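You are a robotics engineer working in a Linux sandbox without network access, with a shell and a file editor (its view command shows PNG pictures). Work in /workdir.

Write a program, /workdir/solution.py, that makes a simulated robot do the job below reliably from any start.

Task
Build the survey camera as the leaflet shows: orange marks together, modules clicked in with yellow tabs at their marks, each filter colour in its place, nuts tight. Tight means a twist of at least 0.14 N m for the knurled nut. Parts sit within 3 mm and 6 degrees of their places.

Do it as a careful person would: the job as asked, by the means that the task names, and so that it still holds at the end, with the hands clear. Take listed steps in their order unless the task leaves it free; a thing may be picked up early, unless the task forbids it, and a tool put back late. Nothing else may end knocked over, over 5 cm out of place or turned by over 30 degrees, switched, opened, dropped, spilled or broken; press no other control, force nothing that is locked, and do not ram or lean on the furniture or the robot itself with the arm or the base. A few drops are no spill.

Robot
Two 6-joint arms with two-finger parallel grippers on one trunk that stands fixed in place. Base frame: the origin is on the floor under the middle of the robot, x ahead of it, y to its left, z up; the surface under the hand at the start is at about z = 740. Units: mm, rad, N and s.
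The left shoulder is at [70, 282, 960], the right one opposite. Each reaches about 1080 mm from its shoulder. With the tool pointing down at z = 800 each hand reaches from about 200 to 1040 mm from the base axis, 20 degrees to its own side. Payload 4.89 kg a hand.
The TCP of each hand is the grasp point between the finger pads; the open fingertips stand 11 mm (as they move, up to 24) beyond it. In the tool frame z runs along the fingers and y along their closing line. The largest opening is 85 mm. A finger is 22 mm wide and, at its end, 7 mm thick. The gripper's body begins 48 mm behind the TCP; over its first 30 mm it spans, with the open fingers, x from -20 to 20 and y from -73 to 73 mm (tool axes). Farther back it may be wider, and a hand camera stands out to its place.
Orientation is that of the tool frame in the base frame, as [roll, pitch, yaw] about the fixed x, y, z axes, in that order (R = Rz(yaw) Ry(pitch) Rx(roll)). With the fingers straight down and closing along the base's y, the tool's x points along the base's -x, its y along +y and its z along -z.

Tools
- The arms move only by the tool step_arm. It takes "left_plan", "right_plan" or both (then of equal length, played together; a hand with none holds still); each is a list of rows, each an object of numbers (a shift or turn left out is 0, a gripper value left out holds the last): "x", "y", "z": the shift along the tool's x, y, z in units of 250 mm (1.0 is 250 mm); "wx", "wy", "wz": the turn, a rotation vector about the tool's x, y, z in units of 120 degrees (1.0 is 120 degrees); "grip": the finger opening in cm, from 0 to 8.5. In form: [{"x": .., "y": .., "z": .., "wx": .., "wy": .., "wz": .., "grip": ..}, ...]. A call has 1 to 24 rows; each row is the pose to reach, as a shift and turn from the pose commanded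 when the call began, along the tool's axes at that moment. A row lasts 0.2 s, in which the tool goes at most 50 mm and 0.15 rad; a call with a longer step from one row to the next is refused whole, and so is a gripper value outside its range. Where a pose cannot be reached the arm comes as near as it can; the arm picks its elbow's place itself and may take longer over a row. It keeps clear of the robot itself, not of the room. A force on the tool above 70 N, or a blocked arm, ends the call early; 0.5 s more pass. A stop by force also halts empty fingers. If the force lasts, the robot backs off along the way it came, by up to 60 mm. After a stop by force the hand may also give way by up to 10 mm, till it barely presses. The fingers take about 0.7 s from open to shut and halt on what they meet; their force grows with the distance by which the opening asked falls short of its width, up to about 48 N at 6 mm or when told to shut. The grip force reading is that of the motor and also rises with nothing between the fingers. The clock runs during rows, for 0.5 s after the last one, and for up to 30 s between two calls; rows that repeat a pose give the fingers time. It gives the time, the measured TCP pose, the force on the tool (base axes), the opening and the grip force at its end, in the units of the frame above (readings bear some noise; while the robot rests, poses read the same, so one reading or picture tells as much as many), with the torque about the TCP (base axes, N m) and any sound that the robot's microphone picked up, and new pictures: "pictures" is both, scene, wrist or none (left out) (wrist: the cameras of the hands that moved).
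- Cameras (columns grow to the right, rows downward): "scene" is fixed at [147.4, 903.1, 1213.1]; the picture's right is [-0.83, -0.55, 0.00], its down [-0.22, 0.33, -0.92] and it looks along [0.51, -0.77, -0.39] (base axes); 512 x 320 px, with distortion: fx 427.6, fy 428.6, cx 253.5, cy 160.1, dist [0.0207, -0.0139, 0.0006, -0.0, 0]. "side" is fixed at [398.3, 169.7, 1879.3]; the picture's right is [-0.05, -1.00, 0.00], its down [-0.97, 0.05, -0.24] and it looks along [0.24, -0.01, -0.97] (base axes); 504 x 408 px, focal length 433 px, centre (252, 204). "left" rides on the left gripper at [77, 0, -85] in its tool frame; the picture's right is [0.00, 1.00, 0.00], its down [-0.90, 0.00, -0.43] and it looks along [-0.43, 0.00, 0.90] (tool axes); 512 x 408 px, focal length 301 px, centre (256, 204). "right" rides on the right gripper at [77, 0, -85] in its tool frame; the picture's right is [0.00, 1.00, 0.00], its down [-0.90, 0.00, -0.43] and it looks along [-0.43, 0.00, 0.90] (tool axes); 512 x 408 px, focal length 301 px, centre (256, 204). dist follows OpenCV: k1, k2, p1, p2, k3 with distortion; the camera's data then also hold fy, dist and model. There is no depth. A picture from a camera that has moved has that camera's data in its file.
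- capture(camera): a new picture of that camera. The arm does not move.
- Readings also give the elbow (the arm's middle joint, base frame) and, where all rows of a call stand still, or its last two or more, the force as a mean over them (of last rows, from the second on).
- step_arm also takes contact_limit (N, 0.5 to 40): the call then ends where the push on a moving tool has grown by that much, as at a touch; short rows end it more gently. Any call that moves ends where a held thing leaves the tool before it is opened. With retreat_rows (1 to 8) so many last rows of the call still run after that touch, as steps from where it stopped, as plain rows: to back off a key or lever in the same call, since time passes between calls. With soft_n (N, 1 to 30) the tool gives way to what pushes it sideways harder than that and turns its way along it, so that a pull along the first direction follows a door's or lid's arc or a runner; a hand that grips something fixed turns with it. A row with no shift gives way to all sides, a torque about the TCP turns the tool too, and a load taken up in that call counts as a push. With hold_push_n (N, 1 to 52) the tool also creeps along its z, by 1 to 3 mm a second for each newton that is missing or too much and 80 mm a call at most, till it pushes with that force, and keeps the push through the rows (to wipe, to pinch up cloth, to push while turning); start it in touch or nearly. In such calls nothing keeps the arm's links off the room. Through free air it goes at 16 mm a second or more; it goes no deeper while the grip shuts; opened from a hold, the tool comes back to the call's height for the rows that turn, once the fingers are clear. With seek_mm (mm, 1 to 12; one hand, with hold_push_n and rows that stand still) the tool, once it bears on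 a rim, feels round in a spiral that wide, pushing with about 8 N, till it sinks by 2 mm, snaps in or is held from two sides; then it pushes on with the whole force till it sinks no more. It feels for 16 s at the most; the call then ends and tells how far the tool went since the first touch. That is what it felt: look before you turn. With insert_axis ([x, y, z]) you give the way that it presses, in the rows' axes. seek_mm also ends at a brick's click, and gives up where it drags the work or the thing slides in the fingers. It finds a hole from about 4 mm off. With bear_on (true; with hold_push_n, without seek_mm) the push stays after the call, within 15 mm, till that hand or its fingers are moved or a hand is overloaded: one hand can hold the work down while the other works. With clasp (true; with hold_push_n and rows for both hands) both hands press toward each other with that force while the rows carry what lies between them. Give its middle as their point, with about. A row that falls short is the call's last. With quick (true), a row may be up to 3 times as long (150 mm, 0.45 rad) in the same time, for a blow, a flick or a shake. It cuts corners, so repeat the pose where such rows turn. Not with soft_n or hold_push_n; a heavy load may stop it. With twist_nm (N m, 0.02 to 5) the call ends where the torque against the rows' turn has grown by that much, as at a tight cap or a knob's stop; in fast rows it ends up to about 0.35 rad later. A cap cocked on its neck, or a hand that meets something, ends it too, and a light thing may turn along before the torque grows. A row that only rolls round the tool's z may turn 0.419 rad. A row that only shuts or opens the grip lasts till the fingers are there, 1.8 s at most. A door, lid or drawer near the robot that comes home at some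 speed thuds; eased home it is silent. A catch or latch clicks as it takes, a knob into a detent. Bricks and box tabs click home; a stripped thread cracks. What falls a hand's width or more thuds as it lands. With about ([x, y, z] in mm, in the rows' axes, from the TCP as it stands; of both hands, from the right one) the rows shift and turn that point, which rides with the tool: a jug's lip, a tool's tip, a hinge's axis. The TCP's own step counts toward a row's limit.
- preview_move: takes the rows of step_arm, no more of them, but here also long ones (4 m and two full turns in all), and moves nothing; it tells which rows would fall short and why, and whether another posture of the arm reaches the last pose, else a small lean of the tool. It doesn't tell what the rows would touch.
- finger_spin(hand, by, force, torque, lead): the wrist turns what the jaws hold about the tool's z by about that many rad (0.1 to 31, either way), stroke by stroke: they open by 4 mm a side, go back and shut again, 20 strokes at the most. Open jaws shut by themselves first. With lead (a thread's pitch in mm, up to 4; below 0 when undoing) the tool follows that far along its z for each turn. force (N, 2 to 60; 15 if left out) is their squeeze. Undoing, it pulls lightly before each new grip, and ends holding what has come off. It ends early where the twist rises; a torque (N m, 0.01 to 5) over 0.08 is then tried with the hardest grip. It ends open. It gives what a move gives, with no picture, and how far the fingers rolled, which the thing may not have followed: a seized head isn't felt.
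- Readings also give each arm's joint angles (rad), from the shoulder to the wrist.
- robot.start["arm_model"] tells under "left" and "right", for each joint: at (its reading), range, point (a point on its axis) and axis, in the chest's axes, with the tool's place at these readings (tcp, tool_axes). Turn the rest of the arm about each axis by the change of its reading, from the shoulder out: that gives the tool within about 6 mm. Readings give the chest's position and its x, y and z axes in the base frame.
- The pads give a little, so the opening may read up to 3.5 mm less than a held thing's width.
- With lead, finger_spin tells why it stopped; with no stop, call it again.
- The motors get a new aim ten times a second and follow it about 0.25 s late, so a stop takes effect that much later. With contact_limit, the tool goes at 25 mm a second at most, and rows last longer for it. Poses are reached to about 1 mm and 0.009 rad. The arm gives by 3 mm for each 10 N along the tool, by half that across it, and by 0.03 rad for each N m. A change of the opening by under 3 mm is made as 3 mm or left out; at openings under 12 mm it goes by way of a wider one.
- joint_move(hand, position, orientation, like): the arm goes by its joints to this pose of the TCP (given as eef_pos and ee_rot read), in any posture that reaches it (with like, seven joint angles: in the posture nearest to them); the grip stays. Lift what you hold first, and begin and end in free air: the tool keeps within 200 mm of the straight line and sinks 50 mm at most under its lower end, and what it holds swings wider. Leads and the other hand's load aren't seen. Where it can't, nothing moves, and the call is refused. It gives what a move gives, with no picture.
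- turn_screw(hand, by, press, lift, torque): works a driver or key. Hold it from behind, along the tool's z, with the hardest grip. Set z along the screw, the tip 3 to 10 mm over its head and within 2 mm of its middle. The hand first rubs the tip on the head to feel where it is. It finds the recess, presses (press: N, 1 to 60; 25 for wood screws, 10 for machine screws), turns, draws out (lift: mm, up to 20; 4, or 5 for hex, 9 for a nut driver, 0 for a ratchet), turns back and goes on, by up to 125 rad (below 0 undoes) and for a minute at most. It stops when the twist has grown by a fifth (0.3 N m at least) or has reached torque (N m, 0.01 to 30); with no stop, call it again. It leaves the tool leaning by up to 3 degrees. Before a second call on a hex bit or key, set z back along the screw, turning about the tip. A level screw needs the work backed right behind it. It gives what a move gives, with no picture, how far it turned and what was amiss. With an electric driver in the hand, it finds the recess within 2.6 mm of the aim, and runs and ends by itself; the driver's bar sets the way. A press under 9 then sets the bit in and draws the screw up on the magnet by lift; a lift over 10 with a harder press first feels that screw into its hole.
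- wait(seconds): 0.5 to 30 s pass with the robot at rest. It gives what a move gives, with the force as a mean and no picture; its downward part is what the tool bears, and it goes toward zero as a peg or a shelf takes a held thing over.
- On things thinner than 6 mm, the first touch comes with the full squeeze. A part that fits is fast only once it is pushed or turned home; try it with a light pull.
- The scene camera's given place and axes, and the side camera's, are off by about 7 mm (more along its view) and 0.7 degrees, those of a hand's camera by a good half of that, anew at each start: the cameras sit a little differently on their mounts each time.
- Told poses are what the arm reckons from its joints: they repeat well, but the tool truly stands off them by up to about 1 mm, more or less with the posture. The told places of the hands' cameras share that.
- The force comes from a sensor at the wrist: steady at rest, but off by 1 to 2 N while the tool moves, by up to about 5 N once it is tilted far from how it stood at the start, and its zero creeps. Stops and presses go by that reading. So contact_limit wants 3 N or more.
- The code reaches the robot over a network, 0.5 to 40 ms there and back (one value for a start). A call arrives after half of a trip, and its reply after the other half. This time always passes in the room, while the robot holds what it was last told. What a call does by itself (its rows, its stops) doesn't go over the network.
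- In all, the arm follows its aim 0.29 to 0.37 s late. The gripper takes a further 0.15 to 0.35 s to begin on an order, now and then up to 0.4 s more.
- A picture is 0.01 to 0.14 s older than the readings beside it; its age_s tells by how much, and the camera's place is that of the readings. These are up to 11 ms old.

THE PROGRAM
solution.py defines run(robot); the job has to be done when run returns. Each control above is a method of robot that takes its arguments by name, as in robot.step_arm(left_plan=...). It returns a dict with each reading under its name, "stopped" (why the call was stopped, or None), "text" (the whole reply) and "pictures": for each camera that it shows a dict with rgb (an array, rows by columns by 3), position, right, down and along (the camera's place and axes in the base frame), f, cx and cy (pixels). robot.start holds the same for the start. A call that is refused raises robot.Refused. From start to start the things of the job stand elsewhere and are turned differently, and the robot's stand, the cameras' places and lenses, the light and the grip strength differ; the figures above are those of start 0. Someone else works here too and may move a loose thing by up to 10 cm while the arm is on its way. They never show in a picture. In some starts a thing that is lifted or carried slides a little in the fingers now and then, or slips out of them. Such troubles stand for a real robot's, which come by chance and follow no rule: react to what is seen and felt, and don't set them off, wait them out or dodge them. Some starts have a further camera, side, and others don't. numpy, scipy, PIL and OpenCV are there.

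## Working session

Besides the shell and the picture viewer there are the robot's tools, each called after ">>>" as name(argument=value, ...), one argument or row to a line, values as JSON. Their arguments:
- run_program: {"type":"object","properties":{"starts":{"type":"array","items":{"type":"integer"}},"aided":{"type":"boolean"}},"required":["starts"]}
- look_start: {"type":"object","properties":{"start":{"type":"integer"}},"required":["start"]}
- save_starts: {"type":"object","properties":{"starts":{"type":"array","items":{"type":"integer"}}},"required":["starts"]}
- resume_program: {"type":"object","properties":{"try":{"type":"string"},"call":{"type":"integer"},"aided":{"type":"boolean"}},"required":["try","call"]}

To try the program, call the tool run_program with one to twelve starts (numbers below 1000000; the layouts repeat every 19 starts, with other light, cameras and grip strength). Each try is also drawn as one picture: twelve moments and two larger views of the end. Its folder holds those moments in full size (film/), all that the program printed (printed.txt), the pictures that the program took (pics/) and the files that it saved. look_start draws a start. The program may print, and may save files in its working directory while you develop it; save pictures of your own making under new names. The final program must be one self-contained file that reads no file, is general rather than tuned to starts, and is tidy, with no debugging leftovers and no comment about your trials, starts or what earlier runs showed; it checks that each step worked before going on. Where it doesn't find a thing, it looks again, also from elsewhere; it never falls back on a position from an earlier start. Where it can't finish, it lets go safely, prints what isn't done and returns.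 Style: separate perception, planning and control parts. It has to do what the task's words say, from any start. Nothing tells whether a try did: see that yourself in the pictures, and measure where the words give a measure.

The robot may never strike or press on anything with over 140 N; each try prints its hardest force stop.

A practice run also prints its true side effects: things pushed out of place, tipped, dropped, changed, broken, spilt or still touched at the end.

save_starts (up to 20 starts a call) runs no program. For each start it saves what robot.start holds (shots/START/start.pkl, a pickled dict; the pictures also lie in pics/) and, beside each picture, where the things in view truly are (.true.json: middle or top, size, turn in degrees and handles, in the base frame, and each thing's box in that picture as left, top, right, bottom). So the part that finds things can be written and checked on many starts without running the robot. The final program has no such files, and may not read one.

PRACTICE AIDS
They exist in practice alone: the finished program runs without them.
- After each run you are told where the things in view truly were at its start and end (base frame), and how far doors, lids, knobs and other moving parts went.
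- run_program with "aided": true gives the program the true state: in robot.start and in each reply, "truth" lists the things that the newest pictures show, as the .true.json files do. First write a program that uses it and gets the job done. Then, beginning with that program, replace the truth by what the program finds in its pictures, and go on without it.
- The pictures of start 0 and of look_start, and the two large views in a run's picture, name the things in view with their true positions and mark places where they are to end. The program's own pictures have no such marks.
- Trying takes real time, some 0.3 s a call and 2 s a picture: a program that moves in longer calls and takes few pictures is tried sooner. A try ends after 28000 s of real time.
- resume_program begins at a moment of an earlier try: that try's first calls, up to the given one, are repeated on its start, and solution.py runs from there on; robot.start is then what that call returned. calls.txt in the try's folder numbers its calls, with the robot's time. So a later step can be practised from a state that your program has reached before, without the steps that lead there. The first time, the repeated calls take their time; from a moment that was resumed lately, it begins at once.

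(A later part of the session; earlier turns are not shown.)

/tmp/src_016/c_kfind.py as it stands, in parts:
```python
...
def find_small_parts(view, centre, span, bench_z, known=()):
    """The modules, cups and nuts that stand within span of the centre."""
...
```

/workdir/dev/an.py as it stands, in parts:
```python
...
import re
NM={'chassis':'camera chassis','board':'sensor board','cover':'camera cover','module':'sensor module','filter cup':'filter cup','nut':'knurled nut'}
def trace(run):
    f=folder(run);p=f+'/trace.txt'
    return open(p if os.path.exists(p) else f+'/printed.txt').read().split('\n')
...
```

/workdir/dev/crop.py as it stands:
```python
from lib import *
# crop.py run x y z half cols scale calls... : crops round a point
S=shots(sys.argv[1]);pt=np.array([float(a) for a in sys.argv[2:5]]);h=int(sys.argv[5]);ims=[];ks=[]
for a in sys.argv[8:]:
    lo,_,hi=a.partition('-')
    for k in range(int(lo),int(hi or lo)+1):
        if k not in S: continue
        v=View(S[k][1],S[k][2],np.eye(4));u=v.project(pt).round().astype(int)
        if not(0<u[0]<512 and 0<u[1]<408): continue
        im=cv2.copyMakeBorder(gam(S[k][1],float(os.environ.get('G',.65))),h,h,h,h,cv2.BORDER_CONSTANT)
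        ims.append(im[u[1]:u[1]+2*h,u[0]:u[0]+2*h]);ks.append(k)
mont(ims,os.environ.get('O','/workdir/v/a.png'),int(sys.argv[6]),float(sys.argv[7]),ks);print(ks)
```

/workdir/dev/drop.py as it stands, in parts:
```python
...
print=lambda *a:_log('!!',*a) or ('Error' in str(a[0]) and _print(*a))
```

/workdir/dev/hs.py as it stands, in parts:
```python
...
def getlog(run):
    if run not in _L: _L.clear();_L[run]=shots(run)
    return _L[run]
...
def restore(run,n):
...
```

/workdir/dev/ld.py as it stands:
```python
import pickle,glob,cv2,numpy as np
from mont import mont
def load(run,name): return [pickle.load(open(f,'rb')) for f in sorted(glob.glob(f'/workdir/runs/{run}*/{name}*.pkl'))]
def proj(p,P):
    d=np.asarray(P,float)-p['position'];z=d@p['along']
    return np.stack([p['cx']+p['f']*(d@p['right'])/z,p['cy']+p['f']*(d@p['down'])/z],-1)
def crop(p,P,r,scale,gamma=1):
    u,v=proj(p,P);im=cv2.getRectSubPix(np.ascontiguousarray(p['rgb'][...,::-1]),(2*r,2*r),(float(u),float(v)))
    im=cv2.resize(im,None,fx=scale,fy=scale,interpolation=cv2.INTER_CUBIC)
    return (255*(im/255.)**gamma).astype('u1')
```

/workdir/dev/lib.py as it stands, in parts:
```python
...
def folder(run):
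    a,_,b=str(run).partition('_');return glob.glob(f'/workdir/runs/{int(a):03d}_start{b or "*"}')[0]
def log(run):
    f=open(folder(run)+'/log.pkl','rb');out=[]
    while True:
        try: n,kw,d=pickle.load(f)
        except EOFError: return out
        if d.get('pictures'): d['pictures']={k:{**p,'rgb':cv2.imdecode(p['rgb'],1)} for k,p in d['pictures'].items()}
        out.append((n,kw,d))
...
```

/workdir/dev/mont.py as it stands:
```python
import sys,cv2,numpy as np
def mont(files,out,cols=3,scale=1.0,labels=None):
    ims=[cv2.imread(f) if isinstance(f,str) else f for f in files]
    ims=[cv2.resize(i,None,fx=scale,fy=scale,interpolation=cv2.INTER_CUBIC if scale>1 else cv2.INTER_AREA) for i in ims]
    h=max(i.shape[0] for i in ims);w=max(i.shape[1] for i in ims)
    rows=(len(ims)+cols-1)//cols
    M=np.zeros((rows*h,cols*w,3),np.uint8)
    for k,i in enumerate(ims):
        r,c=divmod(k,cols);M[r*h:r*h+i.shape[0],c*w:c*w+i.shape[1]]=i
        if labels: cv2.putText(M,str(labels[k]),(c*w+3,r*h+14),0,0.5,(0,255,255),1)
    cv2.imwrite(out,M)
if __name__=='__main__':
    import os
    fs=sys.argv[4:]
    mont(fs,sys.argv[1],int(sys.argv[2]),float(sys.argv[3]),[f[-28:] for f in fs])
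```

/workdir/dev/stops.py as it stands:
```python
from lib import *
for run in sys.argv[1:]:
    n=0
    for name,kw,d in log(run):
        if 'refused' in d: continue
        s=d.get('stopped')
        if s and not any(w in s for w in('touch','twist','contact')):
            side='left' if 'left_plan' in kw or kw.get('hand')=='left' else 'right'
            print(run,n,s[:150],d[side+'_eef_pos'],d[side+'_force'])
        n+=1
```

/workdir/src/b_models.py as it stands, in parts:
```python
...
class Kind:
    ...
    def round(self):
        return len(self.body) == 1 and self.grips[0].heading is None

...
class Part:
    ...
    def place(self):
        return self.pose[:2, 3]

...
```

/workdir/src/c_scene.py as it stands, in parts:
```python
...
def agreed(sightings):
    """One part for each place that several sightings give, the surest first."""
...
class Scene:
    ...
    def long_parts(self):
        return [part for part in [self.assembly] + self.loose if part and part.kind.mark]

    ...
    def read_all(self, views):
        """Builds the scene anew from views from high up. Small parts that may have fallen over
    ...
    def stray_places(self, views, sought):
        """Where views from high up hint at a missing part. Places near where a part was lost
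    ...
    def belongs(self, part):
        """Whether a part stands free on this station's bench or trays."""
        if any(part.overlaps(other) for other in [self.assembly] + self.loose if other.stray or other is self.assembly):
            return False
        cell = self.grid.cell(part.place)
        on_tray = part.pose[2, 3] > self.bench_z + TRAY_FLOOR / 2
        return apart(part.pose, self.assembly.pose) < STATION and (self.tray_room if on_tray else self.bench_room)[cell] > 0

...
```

```bash
cd /workdir/dev; sed -i "s/('touch','twist','contact')/('touch','twist','contact','changed by as much','it sank')/" stops.py; python3 - <<'E'
from lib import *
L=log('17_52')
for i in range(238,252):
    n,kw,d=L[i]
    rows=kw.get('left_plan')
    print(i,n,len(rows or []),{k:v for k,v in kw.items() if 'plan' not in k},d.get('left_eef_pos'),d.get('left_force'),d.get('left_finger_gap'),d.get('heard'),(d.get('stopped') or '')[:60], rows and {k:round(v,3) for k,v in rows[-1].items()})
E
sed -n 60,72p ../runs/017_start52/trace.txt | cut -c1-200; grep -nE "#(10[0-2][0-9])" ../runs/017_start45/trace.txt | cut -c1-220
```

```text
238 step_arm 6 {} [786.1, -4.9, 835.8] [0.2, 0.4, -0.1] 26.8 None  {'x': 0.001, 'y': 0.0, 'z': -0.248, 'wx': 0.0, 'wy': 0.0, 'wz': 0.0}
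239 capture 0 {'camera': 'left'} None None None None  None
240 step_arm 9 {} [837.7, 289.7, 843.7] [0.3, 0.1, -0.1] 26.8 None  {'x': 1.16, 'y': 0.288, 'z': -0.029, 'wx': 0.001, 'wy': -0.002, 'wz': -0.001, 'grip': 2.7}
241 capture 0 {'camera': 'left'} None None None None  None
242 step_arm 10 {} [787.4, 451.4, 835.5] [0.8, 0.3, 0.1] 26.8 None  {'x': 0.66, 'y': -0.154, 'z': 0.032, 'wx': 0.0, 'wy': 0.0, 'wz': -0.473, 'grip': 2.7}
243 capture 0 {'camera': 'left'} None None None None  None
244 step_arm 2 {} [788.3, 451.3, 835.6] [0.4, -0.1, 0.7] 26.8 None  {'x': -0.003, 'y': -0.0, 'z': 0.0, 'wx': 0.0, 'wy': 0.0, 'wz': -0.025, 'grip': 2.7}
245 step_arm 2 {} [789.1, 450.6, 836.8] [0.2, 0.0, 0.0] 26.8 None  {'x': -0.002, 'y': 0.0, 'z': -0.003, 'wx': -0.002, 'wy': -0.0, 'wz': 0.0}
246 step_arm 14 {'contact_limit': 6.0} [788.9, 450.4, 774.3] [0.1, 0.6, 0.4] 26.8 None  {'x': 0.0, 'y': -0.001, 'z': 0.248, 'wx': 0.0, 'wy': 0.0, 'wz': 0.0}
247 step_arm 1 {} [788.6, 450.8, 775.6] [0.0, 0.1, 0.1] 14.0 None stopped in row 1 (left hand): the force on the tool passed i {'x': 0.0, 'y': 0.0, 'z': 0.0, 'wx': 0.0, 'wy': 0.0, 'wz': 0.0, 'grip': 0.0}
248 step_arm 6 {} [788.7, 450.7, 838.1] [0.2, 0.0, 0.1] 13.6 None  {'x': 0.0, 'y': 0.0, 'z': -0.248, 'wx': 0.0, 'wy': 0.0, 'wz': 0.0}
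249 step_arm 20 {} [739.9, -9.2, 845.4] [0.2, 0.0, 0.4] 13.6 None  {'x': -0.638, 'y': -1.735, 'z': -0.04, 'wx': 0.001, 'wy': 0.0, 'wz': -1.001}
250 capture 0 {'camera': 'left'} None None None None  None
251 step_arm 2 {} [740.1, -8.9, 845.9] [0.4, 0.4, 0.1] 13.6 None  {'x': -0.002, 'y': 0.0, 'z': 0.001, 'wx': 0.0, 'wy': 0.0, 'wz': 0.0}
#236   press -> (25.0,) {} z 752.1 F [-4.1, 2.1, 22.6] M [0.01, 0.19, 0.05] gap 14.0 snap None
#238 t476 confirm 
#239   confirm -> [ 784.58   19.3   740.72 -176.03    0.  ] s0.63
#239 t476 fit L module [ 838.17  289.32  748.72 -176.  ] -> module at (46, 25) cost 46 tilt 0 w14.0 slants 0 0 gaps 27.0 27.0
#241   sight -> module [837.42 291.56 748.72  80.12] d2.4 s0.90 m0.00
!! Trying again: the module lies otherwise than planned.
#241 t479 fit L module [788.15 451.3  740.72  60.76] -> module at (46, 25) cost 47 tilt 0 w14.0 slants 0 0 gaps 27.0 27.0
#243   sight -> module [788.86 450.83 740.72  63.7 ] d0.8 s0.79 m0.10
#247   grip -> gap 14.0
#250   sight -> chassis [ 784.53   19.55  740.72 -176.08] d0.3 s0.72 m0.35
#250 t496 insert seat z 750.7
!! Trying again: the module at (46, 25) found nothing to stand on.
#265   sight -> chassis [ 784.7    19.69  740.72 -176.17] d0.2 s0.81 m0.36
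279:#1007   sight -> chassis [786.54   2.61 740.66 179.01] d0.7 s0.95 m0.53
280:#1007 t2217 fit R nut [769.31 -89.45 740.66  45.  ] -> nut at (-71, 41) cost 33 tilt 0 w17.2 slants 0 0 gaps 30.2 30.2
281:#1009   sight -> nut [769.77 -89.87 740.66   0.  ] d0.6 s0.83 m1.00
282:#1012   grip -> gap 16.4
283:#1015   sight -> chassis [787.07   3.11 740.66 178.95] d0.7 s0.94 m0.53
284:#1015 t2230 insert seat z 777.7
285:#1019   press -> (6.0,) {} z 781.6 F [1.4, -1.2, -0.5] M [0.11, 0.11, 0.0] gap 16.4  None
286:#1020   spin -> (20.0,) {} z 779.9 F [1.1, -0.5, -0.6] M [0.13, 0.14, 0.0] gap 25.2  (17.279, None)
287:#1023   spin -> (20.0,) {} z 785.8 F [0.8, 0.0, 5.8] M [0.15, 0.13, 0.02] gap 0.0  (0.0, 'the force on the tool passed its limit at 70 N (the readings are from after the stop); the commanded pose is now the measured 
289:#1024 t2308 take_stock (7,)
```

```bash
cd /workdir/dev; cat > calls.py <<'E'
from lib import *
L=log(sys.argv[1])
for i in range(int(sys.argv[2]),int(sys.argv[3])+1):
    n,kw,d=L[i]
    h='left' if 'left_plan' in kw or kw.get('hand')=='left' or kw.get('camera')=='left' else 'right'
    rows=kw.get(h+'_plan')
    if n=='capture': print(i,'capture');continue
    print(i,h[0],n if n!='step_arm' else len(rows),{k:v for k,v in kw.items() if 'plan' not in k and k!='hand'} or '',d.get(h+'_eef_pos'),d.get(h+'_force'),d.get(h+'_finger_gap'),d.get('heard') or '',(d.get('stopped') or d.get('refused') or '')[18:75], rows and {k:round(v*(250 if k in 'xyz' else 120 if k[0]=='w' else 10),1) for k,v in rows[-1].items() if abs(v)>.003 or k=='grip'})
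E
python3 calls.py 17_52 252 264; python3 calls.py 17_52 385 391; python3 calls.py 17_45 1019 1025; sed -n 72,84p ../runs/017_start52/trace.txt | cut -c1-200
```

```text
252 l 12 {'contact_limit': 6.0} [739.8, -8.5, 790.8] [0.1, 0.2, 0.3] 13.6   {'z': 54.6}
253 l 2  [740.8, -8.1, 790.8] [0.1, 0.5, 0.5] 13.6   {}
254 l 2  [740.2, -9.1, 791.3] [0.3, 0.2, 0.1] 13.6   {}
255 l 2  [740.1, -7.4, 791.6] [0.2, 0.4, 0.3] 13.6   {}
256 l 2  [740.9, -8.2, 791.5] [0.3, 0.2, 0.1] 13.6   {}
257 l 8 {'contact_limit': 4.0} [740.9, -8.1, 779.7] [0.1, 0.2, 0.4] 13.6   {'z': 12.2}
258 l 6  [740.0, -8.7, 841.3] [0.2, 0.6, -0.2] 13.6   {'z': -62.0}
259 l 20  [788.9, 450.7, 835.9] [0.0, -0.1, 0.2] 13.6   {'x': -454.5, 'y': -81.5, 'z': 6.5, 'wz': 120.5}
260 l 13 {'contact_limit': 6.0} [789.6, 450.9, 780.8] [0.1, 0.4, 1.5] 14.0   {'z': 55.6}
261 l 8 {'contact_limit': 4.0} [789.3, 450.7, 776.5] [0.2, -0.1, 0.3] 14.0  left hand): the force on the tool changed by as much as w {'z': 12.5}
262 l 1  [789.3, 450.6, 776.6] [0.2, -0.3, 0.6] 26.8   {'grip': 27.0}
263 l 6  [789.4, 450.6, 839.4] [0.1, 0.1, -0.1] 26.8   {'z': -62.0}
264 l 12  [759.7, 19.4, 884.1] [0.5, 0.3, 0.5] 85.2   {'x': -164.8, 'y': -399.5, 'z': -46.5, 'wz': -26.5, 'grip': 85.0}
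385 r 2  [719.9, -399.9, 835.4] [-0.6, -0.4, -0.3] 45.2   {'y': 1.4, 'grip': 44.5}
386 r 2  [720.6, -400.5, 835.5] [-0.9, -0.3, 0.0] 45.2   {}
387 r 14 {'contact_limit': 6.0} [721.0, -400.7, 773.7] [-0.8, -0.2, 0.8] 45.2   {'z': 62.0}
388 r 1  [721.0, -400.7, 773.8] [-0.9, -0.2, 0.9] 0.0   {'grip': 0.0}
389 r 1  [721.0, -400.7, 773.8] [-0.9, -0.3, 0.8] 44.8   {'grip': 44.5}
390 r 4  [720.5, -400.6, 804.6] [-0.6, -0.2, 0.1] 44.8   {'z': -31.0}
391 r 6  [720.9, -400.7, 867.1] [-1.1, -0.8, 0.1] 44.8   {'z': -62.0}
1019 r 3 {'hold_push_n': 6.0} [857.2, -39.3, 808.6] [1.4, -1.2, -0.5] 16.4   {}
1020 r finger_spin {'by': 20.0, 'force': 15, 'torque': 0.07, 'lead': 0.8} [856.6, -37.8, 806.9] [1.1, -0.5, -0.6] 25.2   None
1021 r 24  [856.8, -38.5, 807.3] [0.9, -0.3, -0.3] 25.2   {'y': 0.9, 'z': -1.1, 'wy': -1.3, 'wz': -162.1}
1022 r 16  [857.1, -38.8, 807.8] [0.8, -0.4, -0.3] 25.2   {'wz': -108.0}
1023 r finger_spin {'by': 20.0, 'force': 15, 'torque': 0.07, 'lead': 0.8} [857.3, -38.9, 812.8] [0.8, 0.0, 5.8] 0.0  ool passed its limit at 70 N (the readings are from after None
1024 r 6  [857.2, -39.0, 838.3] [0.7, -0.4, -0.4] 0.0  right hand): the held thing left the tool; the commanded  {'z': -62.0}
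1025 r 21  [449.1, -479.9, 999.9] [1.3, -0.2, -0.5] 0.0   {'x': 34.1, 'y': 599.0, 'z': -162.7, 'wz': 134.0}
#265   sight -> chassis [ 784.7    19.69  740.72 -176.17] d0.2 s0.81 m0.36
#265 t524 fit L module [823.57 209.61 748.72   3.31] -> module at (46, 25) cost 47 tilt 0 w14.0 slants 0 0 gaps 27.0 27.0
#267   sight -> module [823.3  210.51 748.72   0.97] d0.9 s0.87 m0.38
#271   grip -> gap 14.0
#275   sight -> chassis [ 784.83   19.68  740.72 -176.07] d0.1 s0.68 m0.54
#275 t543 insert seat z 750.7
#284   press -> (10.0,) {} z 755.9 F [-2.8, 1.8, 10.3] M [0.01, -0.02, 0.0] gap 14.0  None
#285   press -> (4.0,) {} z 755.9 F [-0.7, 0.8, 4.6] M [-0.01, 0.03, 0.0] gap 14.0  None
#286   press -> (10.0,) {'seek_mm': 4} z 753.2 F [-7.3, -3.2, 10.0] M [-0.03, 0.22, 0.01] gap 14.0  None
#287   press -> (25.0,) {} z 753.0 F [-10.2, -1.9, 24.8] M [-0.03, 0.27, 0.02] gap 14.0  None
#288   press -> (38.0,) {} z 752.0 F [-16.1, 1.7, 37.3] M [0.02, 0.46, -0.01] gap 14.0 snap None
#290 t580 confirm 
#291   confirm -> [ 783.75   23.23  740.72 -176.05    0.  ] s0.64
```

```bash
cd /workdir/dev; cat > t17.py <<'E'
from hs import *
import time
run='17_52'
sc,views,sought,groups,mk=restore(run,708)
S=getlog(run);ks=[k for k in S if k>714];print(ks)
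vs=[mk(k) for k in ks]
t=time.time();sc.read_all(vs);print(time.time()-t,[(p.name,p.place.round()) for p in sc.loose])
small = agreed(part for view in vs for part in find_small_parts(view, view.eye[:2] + (150, 0), np.array([300, 450]), sc.bench_z, sc.long_parts()))
print([(p.name,p.place.round(),round(p.score,2),sc.belongs(p)) for p in small])
t=time.time();print(np.array(sc.stray_places(vs,sought)[:8]).round(),time.time()-t)
g=np.dstack([sc.ground*255,sc.bench*255,sc.tray*255]).astype('u1')[::-1,::-1]
cv2.imwrite('/workdir/v/a.png',np.ascontiguousarray(g))
E
timeout 300 python3 t17.py; cat > stops.py <<'E'
from lib import *
for f in sorted(glob.glob('/workdir/runs/0*/log.pkl')):
    if f<'/workdir/runs/012': continue
    fh=open(f,'rb');n=0
    while True:
        try: name,kw,d=pickle.load(fh)
        except EOFError: break
        if 'refused' in d: continue
        s=d.get('stopped')
        if s and ('its limit' in s or 'block' in s):
            side='left' if 'left_plan' in kw or kw.get('hand')=='left' else 'right'
            rows=kw.get(side+'_plan')
            print(f[14:25],n,name,rows and (len(rows),rows[-1].get('grip')),s[:60],d[side+'_eef_pos'],d[side+'_finger_gap'])
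        n+=1
E
python3 stops.py
```

```text
017_start45 1023 finger_spin None the force on the tool passed its limit at 70 N (the readings [857.3, -38.9, 812.8] 0.0
017_start52 247 step_arm (1, 0.0) stopped in row 1 (left hand): the force on the tool passed i [788.6, 450.8, 775.6] 14.0Traceback (most recent call last):
  File "/workdir/dev/t17.py", line 4, in <module>
    sc,views,sought,groups,mk=restore(run,708)
                              ~~~~~~~^^^^^^^^^
  File "/workdir/dev/hs.py", line 15, in restore
    ks=[max(k for k in S if k<=n and np.allclose(S[k][1]['position'],t[:3,3],atol=.01)) for t in st['told']]
        ~~~^^^^^^^^^^^^^^^^^^^^^^^^^^^^^^^^^^^^^^^^^^^^^^^^^^^^^^^^^^^^^^^^^^^^^^^^^^^^
ValueError: max() iterable argument is empty
```

```bash
cd /workdir/dev; python3 - <<'E'
s=open('lib.py').read()
s=s.replace("        if d.get('pictures'): d['pictures']={k:{**p,'rgb':cv2.imdecode","        if 'refused' in d: continue\n        if d.get('pictures'): d['pictures']={k:{**p,'rgb':cv2.imdecode")
open('lib.py','w').write(s)
E
timeout 300 python3 t17.py
```

```text
[717, 719, 721, 723, 726, 728, 730, 732]
5.7834625244140625 [('cover', array([ 910., -196.])), ('nut', array([715., 121.])), ('nut', array([714., -76.])), ('nut', array([785., -76.])), ('nut', array([701.,  90.]))]
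[('nut', array([715., 121.]), 5.31, np.True_), ('nut', array([714., -76.]), 5.0, np.True_), ('nut', array([785., -76.]), 4.8, np.True_), ('nut', array([701.,  90.]), 3.33, np.True_), ('white filter cup', array([ 743., -467.]), 1.54, np.True_)]
[[1116. -246.  747.]
 [1082.   -4.  768.]
 [1074.   30.  782.]
 [1058.  -44.  796.]
 [ 738. -460.  754.]
 [1154.  156.  754.]
 [ 836.   34.  754.]
 [ 790.   32.  761.]] 8.415762424468994
```

```bash
cat /sys/fs/cgroup/memory.events /sys/fs/cgroup/memory.peak /sys/fs/cgroup/memory.max 2>/dev/null; dmesg 2>/dev/null | tail -5; free -m; cd /workdir/dev; cat >> t17.py <<'E'
import resource;print(resource.getrusage(0).ru_maxrss/1024)
E
python3 t17.py | tail -1; cat ../src/a_geometry.py | head -30
```

```text
               total        used        free      shared  buff/cache   available
Mem:            3984         339        1402          13        2480        3644
Swap:              0           0           0
631.53125
"""Builds the survey camera: board, six modules, six filter cups, cover, four nuts.

Lengths are in mm, angles in rad and forces in N. Poses are 4 x 4 matrices. A part's own frame
has its origin in the middle of its underside and z up; on chassis, board and cover, x runs
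along the length and the orange mark lies at negative x and y.
"""
import collections
import contextlib
import functools
import itertools
from dataclasses import dataclass, replace

import cv2
import numpy as np
from scipy import ndimage
from scipy.spatial.distance import cdist
from scipy.spatial.transform import Rotation

# ======================================================================================
# Geometry
# ======================================================================================

UP = np.array([0.0, 0.0, 1.0])


def wrap(angle):
    return (angle + np.pi) % (2 * np.pi) - np.pi


def direction(angle):
```

View /workdir/v/a.png

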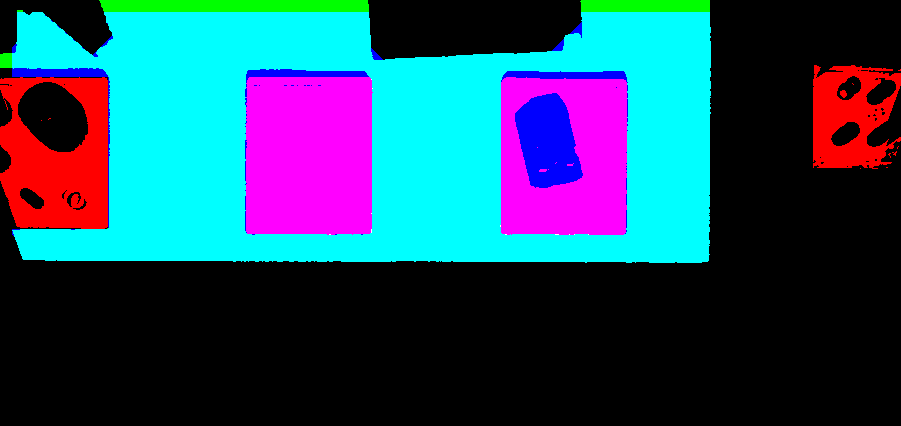

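```bash
cd /workdir; cat > dev/tr.sh <<'E'
#!/bin/bash
# tr.sh run_start [from-line-pattern-count] : compact trace
grep -E "DROP|!!|hunt|relocate|drag| fit " /workdir/runs/$1/trace.txt | sed -e 's/Trying again: //; s/filter cup/cup/g; s/  */ /g; s/\.[0-9]*\([] ]\)/\1/g; s/the left arm stopped on its way: stopped in row/L row/; s/the right arm stopped on its way: stopped in row/R row/; s/; the commanded pose is now the measured one//' | cut -c1-170
E
chmod +x dev/tr.sh; dev/tr.sh 017_start47 | tail -42 | head -30; echo; dev/tr.sh 017_start48 | grep -n DROP;  dev/tr.sh 017_start48 | awk '/DROP/{f=1} f' | head -30
```

```text
#555 t1256 fit L module [743 121 748 153] -> module at (-46, -25) cost 45 tilt 0 w14 slants 0 0 gaps 27 27.0
!! the module slipped from the fingers.
#581-590 hunt module -> [743 88 748 137 0 ] s0 stray False
#592 t1343 fit L module [743 88 748 137] -> module at (-46, -25) cost 76 tilt 0 w14 slants 0 0 gaps 27 27.0
#615 t1379 fit L module [ 879 351 740 -154] -> module at (0, -25) cost 18 tilt 0 w14 slants 0 0 gaps 27 27.0
#623 DROP module seat [789 -66] tilt 0
!! the module slipped from the fingers.
#644-654 hunt module -> [ 757 -128 752 -28 88 ] s0 stray True
#656 t1473 relocate R module [ 757 -128 752 -28] -> [ 784 -144 747 -90] cost 274 tilt 60 w25 slants 29 45 gaps 38 38.5
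#685-694 hunt module -> [ 785 -146 740 -95 0 ] s0 stray False
#696 t1568 fit R module [ 785 -146 740 -95] -> module at (0, -25) cost 8 tilt 0 w14 slants 0 0 gaps 27 27.0
#715 t1596 fit R module [ 803 72 748 -123] -> module at (46, -25) cost 90 tilt 0 w14 slants 0 0 gaps 27 27.0
!! the module lies otherwise than planned.
#739-749 hunt module -> [800 72 748 -92 0 ] s0 stray False
#751 t1676 fit R module [800 72 748 -92] -> module at (46, -25) cost 73 tilt 0 w14 slants 0 0 gaps 27 27.0
!! the module lies otherwise than planned.
#758 t1689 fit R module [ 802 73 748 -127] -> module at (46, -25) cost 90 tilt 0 w14 slants 0 0 gaps 27 27.0
!! the module lies otherwise than planned.
#782-792 hunt module -> [800 73 748 -91 0 ] s0 stray False
#794 t1765 fit R module [800 73 748 -91] -> module at (46, -25) cost 73 tilt 0 w14 slants 0 0 gaps 27 27.0
!! the module lies otherwise than planned.
#801 t1778 fit R module [ 802 73 748 -128] -> module at (46, -25) cost 90 tilt 0 w14 slants 0 0 gaps 27 27.0
!! the module lies otherwise than planned.
#825-834 hunt yellow cup -> [ 652 -280 740 0 0 ] s1 stray False
#834-844 hunt module -> [800 73 748 -91 0 ] s0 stray False
#846 t1887 fit R module [800 73 748 -91] -> module at (46, -25) cost 73 tilt 0 w14 slants 0 0 gaps 27 27.0
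!! the module lies otherwise than planned.
#853 t1900 fit R module [ 802 73 748 -128] -> module at (46, -25) cost 90 tilt 0 w14 slants 0 0 gaps 27 27.0
!! the module lies otherwise than planned.
#877-887 hunt module -> [799 73 748 -92 0 ] s0 stray False

11:#218 DROP purple cup assembly [779 14] tilt 0
#218 DROP purple cup assembly [779 14] tilt 0
!! the purple cup slipped from the fingers.
#239-248 hunt purple cup -> [744 -23 758 20 100] s0 stray True
#250 t448 relocate R purple cup [744 -23 758 20 ] -> [ 770 -102 759 -11] cost 396 tilt 85 w35 slants 17 45 gaps 48 48.0
#279-288 hunt purple cup -> [ 779 -139 768 -90 107] s0 stray True
#290 t547 relocate R purple cup [ 779 -139 768 -178] -> [ 770 -102 757 -45 ] cost 346 tilt 80 w31 slants 28 45 gaps 44 44.5
#317-326 hunt purple cup -> [729 -75 764 79 93] s0 stray True
#328 t639 relocate R purple cup [729 -75 764 -1] -> [ 672 -102 757 15 ] cost 340 tilt 80 w31 slants 14 45 gaps 44 44.5
#359-368 hunt purple cup -> [ 652 -114 767 -88 106] s0 stray True
#370 t741 relocate R purple cup [ 652 -114 767 -176] -> [ 686 -102 757 60 ] cost 312 tilt 80 w31 slants 26 45 gaps 44 44.5
#400-409 hunt purple cup -> [ 665 -122 766 20 102] s0 stray True
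#411 t840 relocate R purple cup [ 665 -122 766 -37] -> [ 630 -116 757 15 ] cost 337 tilt 80 w31 slants 24 45 gaps 44 44.5
#439-448 hunt purple cup -> [ 606 -126 765 -85 97] s0 stray True
#450 t938 relocate R purple cup [ 606 -126 765 -119 ] -> [ 630 -102 755 15 ] cost 320 tilt 70 w31 slants 30 45 gaps 38 44.5
#477-486 hunt purple cup -> [ 612 -110 767 -94 105] s0 stray True
#488 t1032 relocate R purple cup [ 612 -110 767 176] -> [ 644 -102 757 15 ] cost 336 tilt 80 w31 slants 25 45 gaps 44 44.5
#515-524 hunt purple cup -> [ 617 -118 767 -90 105] s0 stray True
#526 t1126 relocate R purple cup [ 617 -118 767 -172] -> [ 644 -102 757 15 ] cost 315 tilt 80 w31 slants 26 45 gaps 44 44.5
#553-562 hunt purple cup -> [ 626 -108 767 -89 104] s0 stray True
#564 t1218 relocate L purple cup [ 626 -108 767 2] -> [ 658 -102 755 -30 ] cost 305 tilt 60 w31 slants 45 34 gaps 44 44.5
#596-606 hunt purple cup -> [ 697 -117 766 -88 101] s0 stray True
#608 t1337 relocate L purple cup [ 697 -117 766 -88 ] -> [ 616 -116 761 -85] cost 406 tilt 89 w36 slants 17 45 gaps 49 49.0
#638-648 hunt purple cup -> [ 575 -118 765 82 95] s0 stray True
#650 t1489 relocate R purple cup [ 575 -118 765 82] -> [ 630 -102 759 -13] cost 361 tilt 81 w36 slants 17 45 gaps 49 49.0
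#679-688 hunt purple cup -> [ 634 -127 764 -87 95] s0 stray True
#690 t1645 relocate R purple cup [ 634 -127 764 150] -> [ 658 -102 755 15 ] cost 283 tilt 70 w31 slants 26 45 gaps 44 44.5
#719-728 hunt purple cup -> [ 616 -106 764 81 93] s0 stray True
#730 t1796 relocate R purple cup [ 616 -106 764 -162 ] -> [ 658 -102 753 15 ] cost 250 tilt 50 w31 slants 43 34 gaps 44 44.5
#761-770 hunt purple cup -> [700 -94 765 -86 96] s0 stray True
#772 t1950 relocate R purple cup [700 -94 765 148] -> [ 672 -102 755 45 ] cost 273 tilt 70 w31 slants 27 45 gaps 44 44.5
```

```bash
cd /workdir/dev; python3 calls.py 17_48 291 299; O=/workdir/v/1.png python3 crop.py 17_48 779 -139 765 45 4 3 280-288; O=/workdir/v/2.png python3 crop.py 17_48 729 -75 765 45 4 3 318-326;  O=/workdir/v/3.png python3 crop.py 17_48 652 -114 765 45 4 3 360-368; cat stack.py; python3 -c "
import cv2,numpy as np
cv2.imwrite('/workdir/v/a.png',np.vstack([cv2.imread(f'/workdir/v/{k}.png')[:270] for k in (1,2,3)]))"
```

```text
291 r 7  [760.5, -140.2, 843.0] [0.4, -0.4, -0.2] 44.8   {'x': -29.6, 'y': -237.6, 'z': 41.0, 'wx': -0.9, 'wy': -27.8, 'wz': 6.1, 'grip': 44.5}
292 r 14 {'contact_limit': 6.0} [760.8, -138.1, 781.0] [0.1, -0.6, -0.3] 44.8   {'x': 28.8, 'z': 54.9}
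293 r 1  [760.7, -138.1, 781.0] [0.3, -0.5, 0.1] 31.7   {'grip': 0.0}
294 r 6  [760.6, -137.7, 843.1] [0.8, -0.5, -0.8] 31.7   {'x': -28.8, 'y': 2.5, 'z': -54.9}
295 r 18  [774.7, -105.8, 842.2] [0.9, 0.7, 1.2] 31.7   {'x': -8.3, 'y': 32.8, 'z': 7.2, 'wx': -4.0, 'wy': 68.8, 'wz': 41.8}
296 r 13 {'contact_limit': 6.0} [774.2, -106.3, 785.7] [0.9, 1.0, 0.9] 31.7   {'x': -39.8, 'z': 39.8}
297 r 7 {'contact_limit': 4.0} [774.3, -106.0, 779.1] [1.3, 1.0, 2.0] 31.7  right hand): the force on the tool changed by as much as  {'x': -8.3, 'z': 8.3}
298 r 1  [774.3, -106.0, 779.1] [1.5, 1.0, 1.7] 44.5   {'grip': 44.5}
299 r 6  [774.4, -106.2, 840.8] [0.4, 0.6, 0.3] 44.5   {'x': 43.9, 'z': -43.8}
[281, 283, 286, 288]
[319, 321, 324, 326]
[361, 363, 366, 368]
import cv2,numpy as np,sys
ims=[cv2.imread(f'/workdir/v/a{i}.png') for i in sys.argv[1:]];w=max(i.shape[1] for i in ims)
cv2.imwrite('/workdir/v/a.png',np.vstack([cv2.copyMakeBorder(i,0,0,0,w-i.shape[1],cv2.BORDER_CONSTANT) for i in ims]))
```

View /workdir/v/a.png

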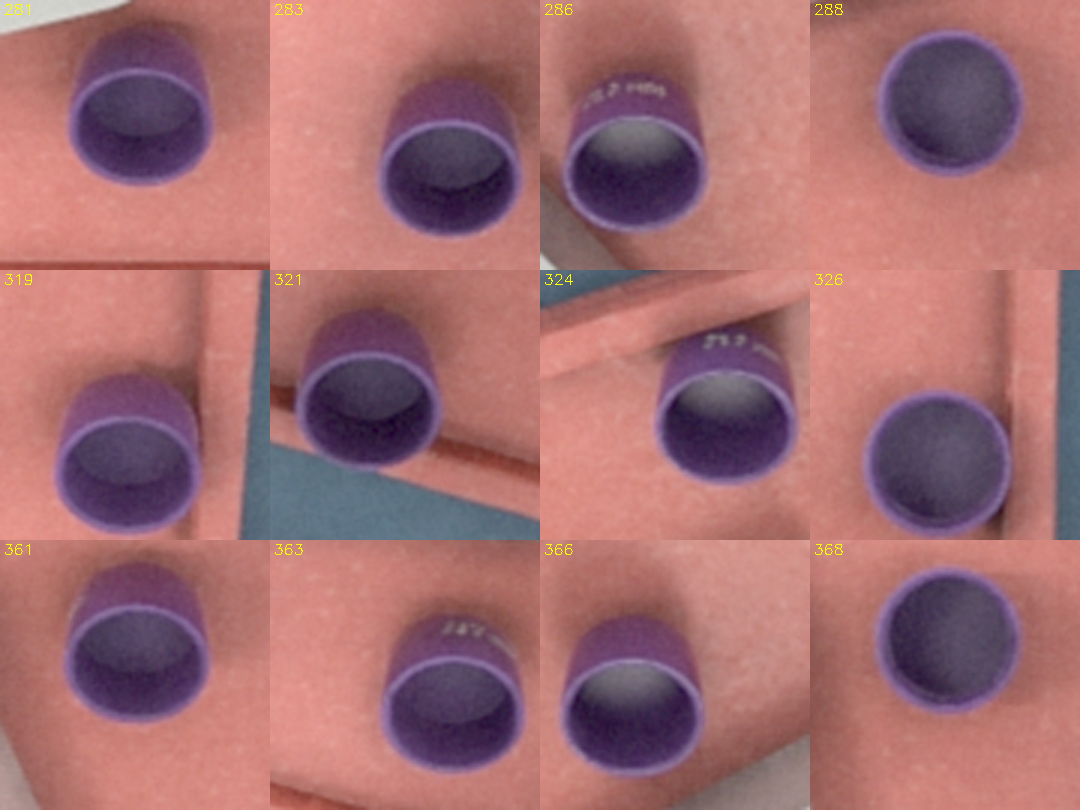

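```bash
cd /workdir/dev; cat > rest.py <<'E'
from lib import *
import re
for run in sys.argv[2:]:
    seen=[];print(run)
    f=open(folder(run)+'/log.pkl','rb');n=-1
    while True:
        try: name,kw,d=pickle.load(f)
        except EOFError: break
        if 'refused' in d: continue
        n+=1
        for t in d.get('truth') or []:
            nm=t.get('name') or t.get('what')
            if sys.argv[1] in str(nm) and abs(t.get('tilt',0))>8:
                c=np.array(t.get('centre'))
                if abs(c[1])<600 and c[2]<800 and not any(np.linalg.norm(c-s)<3 for s in seen[-3:]):
                    seen.append(c);print('  ',n,nm,c,t['tilt'],end=';')
    print()
E
python3 - <<'E'
from lib import *
f=open(folder('17_48')+'/log.pkl','rb');n,kw,d=pickle.load(f);print(d['truth'][0])
E
python3 rest.py cup 17_48 17_53 17_54 16_26 16_33 16_36 16_38 16_39 16_40 16_41 16_42 | sed 's/filter cup//g' | cut -c1-1500
```

```text
{'name': 'camera chassis', 'centre': [759.0, 93.0, 763.0], 'size': [166.0, 106.0, 46.0], 'yaw': -80.0, 'tilt': 0, 'foot_top_z': [740.0, 786.0]}
17_48
   255  [748. -34. 752.] 180;   258  [ 769. -113.  772.] 119;   259  [ 770. -113.  765.] 119;   260  [ 769. -138.  760.] 180;   296  [762. -94. 772.] 107;   297  [762. -94. 765.] 107;   298  [740. -77. 760.] 180;   338  [ 663. -105.  770.] 121;   339  [ 664. -105.  765.] 121;   340  [ 642. -114.  760.] 180;   379  [ 681. -111.  771.] 109;   380  [ 680. -112.  765.] 109;   381  [ 668. -132.  760.] 180;   418  [ 621. -119.  770.] 111;   419  [ 621. -119.  765.] 111;   420  [ 596. -128.  760.] 180;   456  [ 623. -104.  771.] 107;   457  [ 623. -104.  765.] 107;   458  [ 603. -109.  760.] 180;   494  [ 633. -105.  771.] 110;   495  [ 633. -105.  765.] 110;   496  [ 607. -118.  760.] 180;   534  [ 616. -108.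  760.] 180;   575  [ 667. -107.  770.] 101;   576  [ 667. -107.  765.] 101;   577  [ 687. -117.  760.] 180;   617  [ 605. -118.  772.] 122;   618  [ 605. -118.  765.] 122;   619  [ 586. -120.  760.] 180;   658  [ 628. -111.  772.] 121;   659  [ 628. -111.  764.] 121;   660  [ 623. -127.  760.] 180;   698  [ 651. -104.  771.] 109;   699  [ 651. -104.  765.] 109;   700  [ 627. -109.  760.] 180;   740  [ 664. -100.  768.] 103;   741  [ 664. -100.  765.] 103;   742  [690. -95. 760.] 180;   780  [ 667. -108.  769.] 109;   781  [ 667. -108.  765.] 109;   782  [ 653. -126.  760.] 180;   819  [ 635. -104.  771.] 103;   820  [ 635. -104.  765.] 103;   821  [ 607. -107.  760.] 180;   861  [ 651. -104.  769.] 105;   862  [ 651. -104.  765.] 104;   863  [ 630. -111.  760.] 180;   900  [ 6
17_53
   214  [501.  46. 756.] 90;   215  [793. 555.  36.] 98;   299  [689.  36. 774.] 53;   362  [682.  31. 774.] 52;   476  [751. -82. 769.] 14;   706  [824. -29. 754.] 171;   709  [833.  16. 763.] 135;   710  [833.  16. 756.] 135;   946  [843.  21. 753.] 175;   950  [824. -13. 764.] 106;   951  [824. -14. 757.] 106;   952  [822. -33. 752.] 180;   1059  [824.  19. 762.] 108;   1060  [824.  19. 757.] 108;   1061  [823.  37. 752.] 180;   1131  [833.  -8. 762.] 135;   1132  [834.  -9. 756.] 135;   1238  [844. -15. 754.] 169;   1242  [821.  15. 764.] 126;   1243  [821.  15. 756.] 126;   1314  [815.   3. 753.] 174;   1318  [822.  17. 762.] 121;   1420  [823. -26. 761.] 106;   1421  [823. -26. 757.] 106;   1519  [813. -10. 753.] 175;   1523  [824.   2. 762.] 124;   1524  [824.   2. 756.] 124;
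17_54
   283  [860. -96. 773.] 53;   453  [ 828. -110.  763.] 38;   693  [754. 109. 768.] 45;   733  [730. 134. 773.] 108;   734  [730. 134. 765.] 108;   735  [700. 136. 760.] 180;   777  [736. 133. 771.] 108;   778  [736. 133. 765.] 108;   779  [713. 116. 760.] 180;   815  [692. 134. 770.] 103;   816  [692. 134. 765.] 102;   817  [667. 127. 760.] 180;   853  [709. 119. 771.] 106;   854  [709. 119. 765.] 106;   855  [737. 118. 760.] 180;   894  [705. 120. 770.] 108;   895  [705. 120. 765.] 108;   896  [682. 110. 760.] 180;   938  [719. 141. 768.] 101;   939  [719. 141. 765.] 101;   940  [743. 155. 760.] 180;   980  [719. 117. 772.] 109;   981  [719. 117. 765.] 109;   982  [697.  95. 760.] 180;   1017  [695. 100. 760.] 180;   1052  [722. 119. 771.] 104;   1053  [722. 119. 765.] 104;   1054  [698.  98. 760.] 180;   1095  [720. 140. 769.] 101;   1096  [720. 140. 765.] 101;   1097  [737. 150. 760.] 180;   1135  [707. 148. 769.] 100;   1136  [707. 148. 765.] 100;   1137  [678. 143. 760.] 180;   1173  [710. 134. 770.] 105;   1174  [710. 134. 765.] 105;   1210  [737. 124. 760.] 180;   1213  [721. 146. 769.] 109;   1214  [721. 147. 765.] 109;   1215  [692. 137. 760.] 180;   1255  [735. 131. 769.] 108;   1256  [735. 131. 765.] 108;   1293  [708. 122. 760.] 179;   1297  [705. 154. 768.] 101;   1298  [705. 154. 765.] 101;   1299  [727. 171. 760.] 180;   1338  [706. 148. 770.] 103;   1339  [706. 148. 765.] 103;   1340  [679. 136. 760.] 180;   1376  [707. 163. 772.] 109;   1377  [707. 163. 765.
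16_26

16_33

16_36

16_38

16_39

16_40

16_41

16_42
```

```bash
cd /workdir/dev; python3 rest.py nut 17_43 17_45 17_46 17_50 | sed 's/knurled nut//g' | cut -c1-1200; ./tr.sh 017_start45 | awk '/DROP nut/{f=1} f' | cut -c1-140;  echo; ./tr.sh 017_start50 | awk '/DROP nut/{f=1} f' | cut -c1-140 | head -50
```

```text
17_43

17_45

17_46

17_50

#559 DROP nut seat [848 46] tilt 0
!! the nut slipped from the fingers.
#580-589 hunt nut -> [808 123 740 0 0 ] s1 stray False
#591 t1104 fit L nut [652 -39 740 -30 ] -> nut at (-71, -41) cost 20 tilt 0 w17 slants 0 0 gaps 30 30.2
#628 t1291 fit L nut [642 92 740 -15 ] -> nut at (71, 41) cost 19 tilt 0 w17 slants 0 0 gaps 30 30.2
#638 DROP nut way [713 -36] tilt -0.7
!! the nut slipped from the fingers.
#659-669 hunt nut -> [760 -48 775 146 1] s0 stray True
#671 t1380 relocate L nut [760 -48 775 -78] -> [756 -88 740 -45 ] cost 56 tilt 6 w17 slants 5 6 gaps 30 30.2
#701-711 hunt nut -> [755 -88 740 0 0 ] s0 stray False
#713 t1481 fit L nut [662 27 740 -15 ] -> nut at (71, 41) cost 19 tilt 0 w17 slants 0 0 gaps 30 30.2
#750 t1683 fit R nut [755 -88 740 75 ] -> nut at (-71, 41) cost 27 tilt 0 w17 slants 0 0 gaps 30 30.2
#759 DROP nut seat [848 -41] tilt 0
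!! the nut slipped from the fingers.
#780-789 hunt nut -> [796 -22 776 -22 5] s0 stray True
#791 t1768 relocate L nut [796 -22 776 -68] -> [770 -88 740 -75 ] cost 67 tilt 6 w17 slants 5 6 gaps 30 30.2
!! the fingers met something on their way down to the nut.
#817-827 hunt nut -> [796 -23 776 -56 7] s0 stray True
#829 t1857 relocate L nut [796 -23 776 -56] -> [770 -88 740 -75 ] cost 102 tilt 12 w17 slants 12 12 gaps 30 30.2
!! the fingers met something on their way down to the nut.
#854-864 hunt nut -> [ 796 -22 777 -140 8] s0 stray True
#866 t1945 relocate R nut [796 -22 777 69] -> [770 -88 740 30 ] cost 86 tilt 6 w17 slants 7 6 gaps 30 30.2
#894-903 hunt nut -> [767 -88 740 0 0 ] s0 stray False
#905 t2033 fit R nut [767 -88 740 60 ] -> nut at (-71, 41) cost 26 tilt 0 w17 slants 0 0 gaps 30 30.2
!! the nut at (-71, 41) found nothing to stand on.
#925 t2069 fit R nut [768 -89 740 45 ] -> nut at (-71, 41) cost 33 tilt 0 w17 slants 0 0 gaps 30 30.2
!! the nut at (-71, 41) did not go in.
#968-977 hunt nut -> [768 -89 740 0 0 ] s0 stray False
#979 t2172 fit R nut [768 -89 740 45 ] -> nut at (-71, 41) cost 24 tilt 0 w17 slants 0 0 gaps 30 30.2
!! the nut at (-71, 41) found nothing to stand on.
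#1007 t2217 fit R nut [769 -89 740 45 ] -> nut at (-71, 41) cost 33 tilt 0 w17 slants 0 0 gaps 30 30.2
!! the nut slipped from the fingers.
#1042-1051 hunt nut -> [860 -35 789 148 178] s0 stray True
#1053 t2369 relocate L nut [860 -35 789 148] -> [784 -88 753 52] cost 770 tilt 162 w18 slants 17 45 gaps 31 31.0
!! the nut slipped from the fingers.
#1078-1088 hunt nut -> [861 -34 789 136 175] s0 stray True
#1090 t2450 relocate L nut [861 -34 789 136] -> [784 -88 761 101] cost 769 tilt 162 w19 slants 17 45 gaps 32 32.0
#1119-1129 hunt nut -> [787 -89 741 16 15] s0 stray True
#1131 t2545 relocate R nut [787 -89 741 47] -> [ 756 -102 740 15 ] cost 33 tilt 12 w17 slants 4 12 gaps 30 30.2
!! the nut slipped from the fingers.
#1155-1164 hunt nut -> [775 -89 740 0 0 ] s1 stray False
#1166 t2623 fit R nut [775 -89 740 45 ] -> nut at (-71, 41) cost 35 tilt 0 w17 slants 0 0 gaps 30 30.2
#1197 t2811 fit L nut [807 122 740 -90 ] -> nut at (71, -41) cost 32 tilt 0 w17 slants 0 0 gaps 30 30.2
#1206 DROP nut assembly [753 -38] tilt 0
!! the nut slipped from the fingers.
#1227-1237 hunt nut -> [ 754 -37 777 -126 1] s0 stray True
#1239 t2895 relocate L nut [754 -37 777 -21] -> [756 -88 740 -60 ] cost 34 tilt 0 w17 slants 1 0 gaps 30 30.2
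#1272-1282 hunt nut -> [756 -87 740 0 0 ] s1 stray False
#1284 t2991 fit R nut [756 -87 740 75 ] -> nut at (71, -41) cost 27 tilt 0 w17 slants 0 0 gaps 30 30.2

#413 DROP nut assembly [724 -47] tilt 0
!! the nut slipped from the fingers.
#434-443 hunt nut -> [724 -47 779 132 8] s0 stray True
#445 t775 relocate L nut [724 -47 779 -17] -> [ 672 -102 740 -30 ] cost 33 tilt 6 w17 slants 2 6 gaps 30 30.2
#474-484 hunt nut -> [ 673 -100 740 0 0 ] s1 stray False
#486 t875 fit R nut [ 610 -149 740 15 ] -> nut at (-71, -41) cost 25 tilt 0 w17 slants 0 0 gaps 30 30.2
#523 t1064 fit L nut [ 673 -100 740 -30 ] -> nut at (71, 41) cost 22 tilt 0 w17 slants 0 0 gaps 30 30.2
#533 DROP nut assembly [805 -54] tilt 0
!! the nut slipped from the fingers.
#554-564 hunt nut -> [777 -40 782 166 54] s0 stray True
#566 t1155 relocate R nut [777 -40 782 117] -> [658 -88 740 -60 ] cost 180 tilt 42 w17 slants 17 42 gaps 30 30.2
!! the fingers did not close on the nut.
#590-599 hunt nut -> [ 780 -41 778 -101 9] s0 stray True
#601 t1237 relocate R nut [ 780 -41 778 -132] -> [798 38 740 45 ] cost 89 tilt 6 w17 slants 7 6 gaps 30 30.2
#630-640 hunt nut -> [795 36 752 69 176] s0 stray True
#642 t1342 relocate L nut [795 36 752 69] -> [826 24 753 -82] cost 769 tilt 160 w18 slants 17 45 gaps 31 31.0
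#672-681 hunt nut -> [826 21 740 157 3] s0 stray True
#683 t1448 relocate R nut [826 21 740 67 ] -> [798 38 740 0 ] cost 35 tilt 6 w17 slants 2 6 gaps 30 30.2
#712-722 hunt nut -> [804 37 748 93 90] s0 stray True
#724 t1554 relocate L nut [804 37 748 95] -> [826 10 745 75 ] cost 326 tilt 80 w17 slants 12 45 gaps 30 30.2
#753-762 hunt nut -> [826 9 740 0 0 ] s1 stray False
#764 t1647 fit L nut [640 -40 740 -30 ] -> nut at (71, 41) cost 22 tilt 0 w17 slants 0 0 gaps 30 30.2
#807 t1844 fit R nut [ 715 -181 740 15 ] -> nut at (-71, 41) cost 19 tilt 0 w17 slants 0 0 gaps 30 30.2
#815 DROP nut seat [ 799 -119] tilt 0
!! the nut slipped from the fingers.
#836-845 hunt nut -> [ 800 -120 778 140 0] s0 stray True
#847 t1929 relocate R nut [ 800 -120 778 5] -> [ 728 -144 740 15 ] cost 26 tilt 0 w17 slants 1 0 gaps 30 30.2
#875-884 hunt nut -> [ 730 -143 740 0 0 ] s1 stray False
#886 t2017 fit R nut [ 730 -143 740 15 ] -> nut at (-71, 41) cost 19 tilt 0 w17 slants 0 0 gaps 30 30.2
#918 t2205 fit R nut [826 8 740 30 ] -> nut at (71, -41) cost 19 tilt 0 w17 slants 0 0 gaps 30 30.2
#925 DROP nut seat [735 32] tilt 0
!! the nut slipped from the fingers.
#946-956 hunt nut -> [756 78 742 -93 16] s0 stray True
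#958 t2283 relocate L nut [756 78 742 -93] -> [742 136 751 -15 ] cost 174 tilt 16 w20 slants 0 16 gaps 33 33.0
#986-995 hunt nut -> [745 143 756 167 86] s0 stray True
#997 t2377 relocate L nut [745 143 756 107] -> [714 150 752 15 ] cost 288 tilt 70 w17 slants 17 45 gaps 30 30.2
#1025-1034 hunt nut -> [715 150 748 -84 7 ] s0 stray True
#1036 t2468 relocate L nut [715 150 748 -69] -> [700 178 748 -15 ] cost 34 tilt 6 w17 slants 2 6 gaps 30 30.2
#1063-1072 hunt nut -> [ 700 178 748 -112 3] s0 stray True
#1074 t2552 relocate L nut [700 178 748 -37] -> [714 150 748 -15 ] cost 36 tilt 0 w17 slants 3 0 gaps 30 30.2
#1101-1110 hunt nut -> [714 149 748 -67 8] s0 stray True
#1112 t2636 relocate L nut [714 149 748 -67] -> [742 136 748 -15 ] cost 41 tilt 6 w17 slants 3 6 gaps 30 30.2
#1142-1151 hunt nut -> [ 737 135 752 -132 47] s0 stray True
#1153 t2724 relocate L nut [737 135 752 26] -> [714 164 748 -15 ] cost 86 tilt 30 w17 slants 17 30 gaps 30 30.2
!! the fingers did not close on the nut.
#1177-1186 hunt nut -> [740 136 748 3 2] s0 stray True
#1188 t2797 relocate L nut [740 136 748 -26] -> [714 164 748 -15 ] cost 38 tilt 0 w17 slants 2 0 gaps 30 30.2
#1215-1224 hunt nut -> [713 164 749 -93 7] s0 stray True
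#1226 t2883 relocate R nut [713 164 749 26] -> [686 178 748 30 ] cost 28 tilt 6 w17 slants 2 6 gaps 30 30.2
#1257-1267 hunt nut -> [686 179 748 9 2] s0 stray True
```

```bash
cd /workdir/dev; cat > tru.py <<'E'
from lib import *
# tru.py run name lo hi : changes of the truth
run,nm,lo,hi=sys.argv[1],sys.argv[2],int(sys.argv[3]),int(sys.argv[4])
f=open(folder(run)+'/log.pkl','rb');n=-1;seen=[]
while True:
    try: name,kw,d=pickle.load(f)
    except EOFError: break
    if 'refused' in d: continue
    n+=1
    for t in d.get('truth') or []:
        if nm in t['name'] and abs(t['centre'][1])<600 and n<=hi:
            k=np.r_[t['centre'],t['tilt']/3]
            if not any(np.linalg.norm(k-s)<2.5 for s in seen) and k[2]<805:
                seen.append(k)
                if n>=lo: print(n,[int(x) for x in t['centre']],t['tilt'],int(t['yaw']),end='; ')
print()
E
python3 tru.py 17_45 nut 750 1200; python3 tru.py 17_50 nut 560 1400; O=/workdir/v/a1.png python3 crop.py 17_45 767 -88 746 24 8 3.3 895-910 926-928 969-977;  O=/workdir/v/a2.png python3 crop.py 17_45 775 -89 746 24 8 3.3 1156-1168; O=/workdir/v/a3.png python3 crop.py 17_50 700 178 754 24 8 3.3 1064-1072; O=/workdir/v/a4.png python3 crop.py 17_50 686 179 754 24 8 3.3 1258-1267;  O=/workdir/v/a5.png python3 crop.py 17_50 795 36 746 24 8 3.3 631-640; python3 stack.py 1 2 3 4 5
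```

```text
1023 [718, -37, 783] 0 -178; 1059 [720, -39, 783] 0 -177; 
781 [684, -39, 796] 0 -47; 785 [684, -40, 788] 0 -48; 787 [683, -39, 785] 0 -49; 904 [682, -37, 783] 0 -62; 
[896, 898, 901, 903, 905, 907, 927, 970, 972, 975, 977]
[1157, 1159, 1162, 1164, 1166, 1168]
[1065, 1067, 1070, 1072]
[1260, 1262, 1265, 1267]
[633, 635, 638, 640]
```

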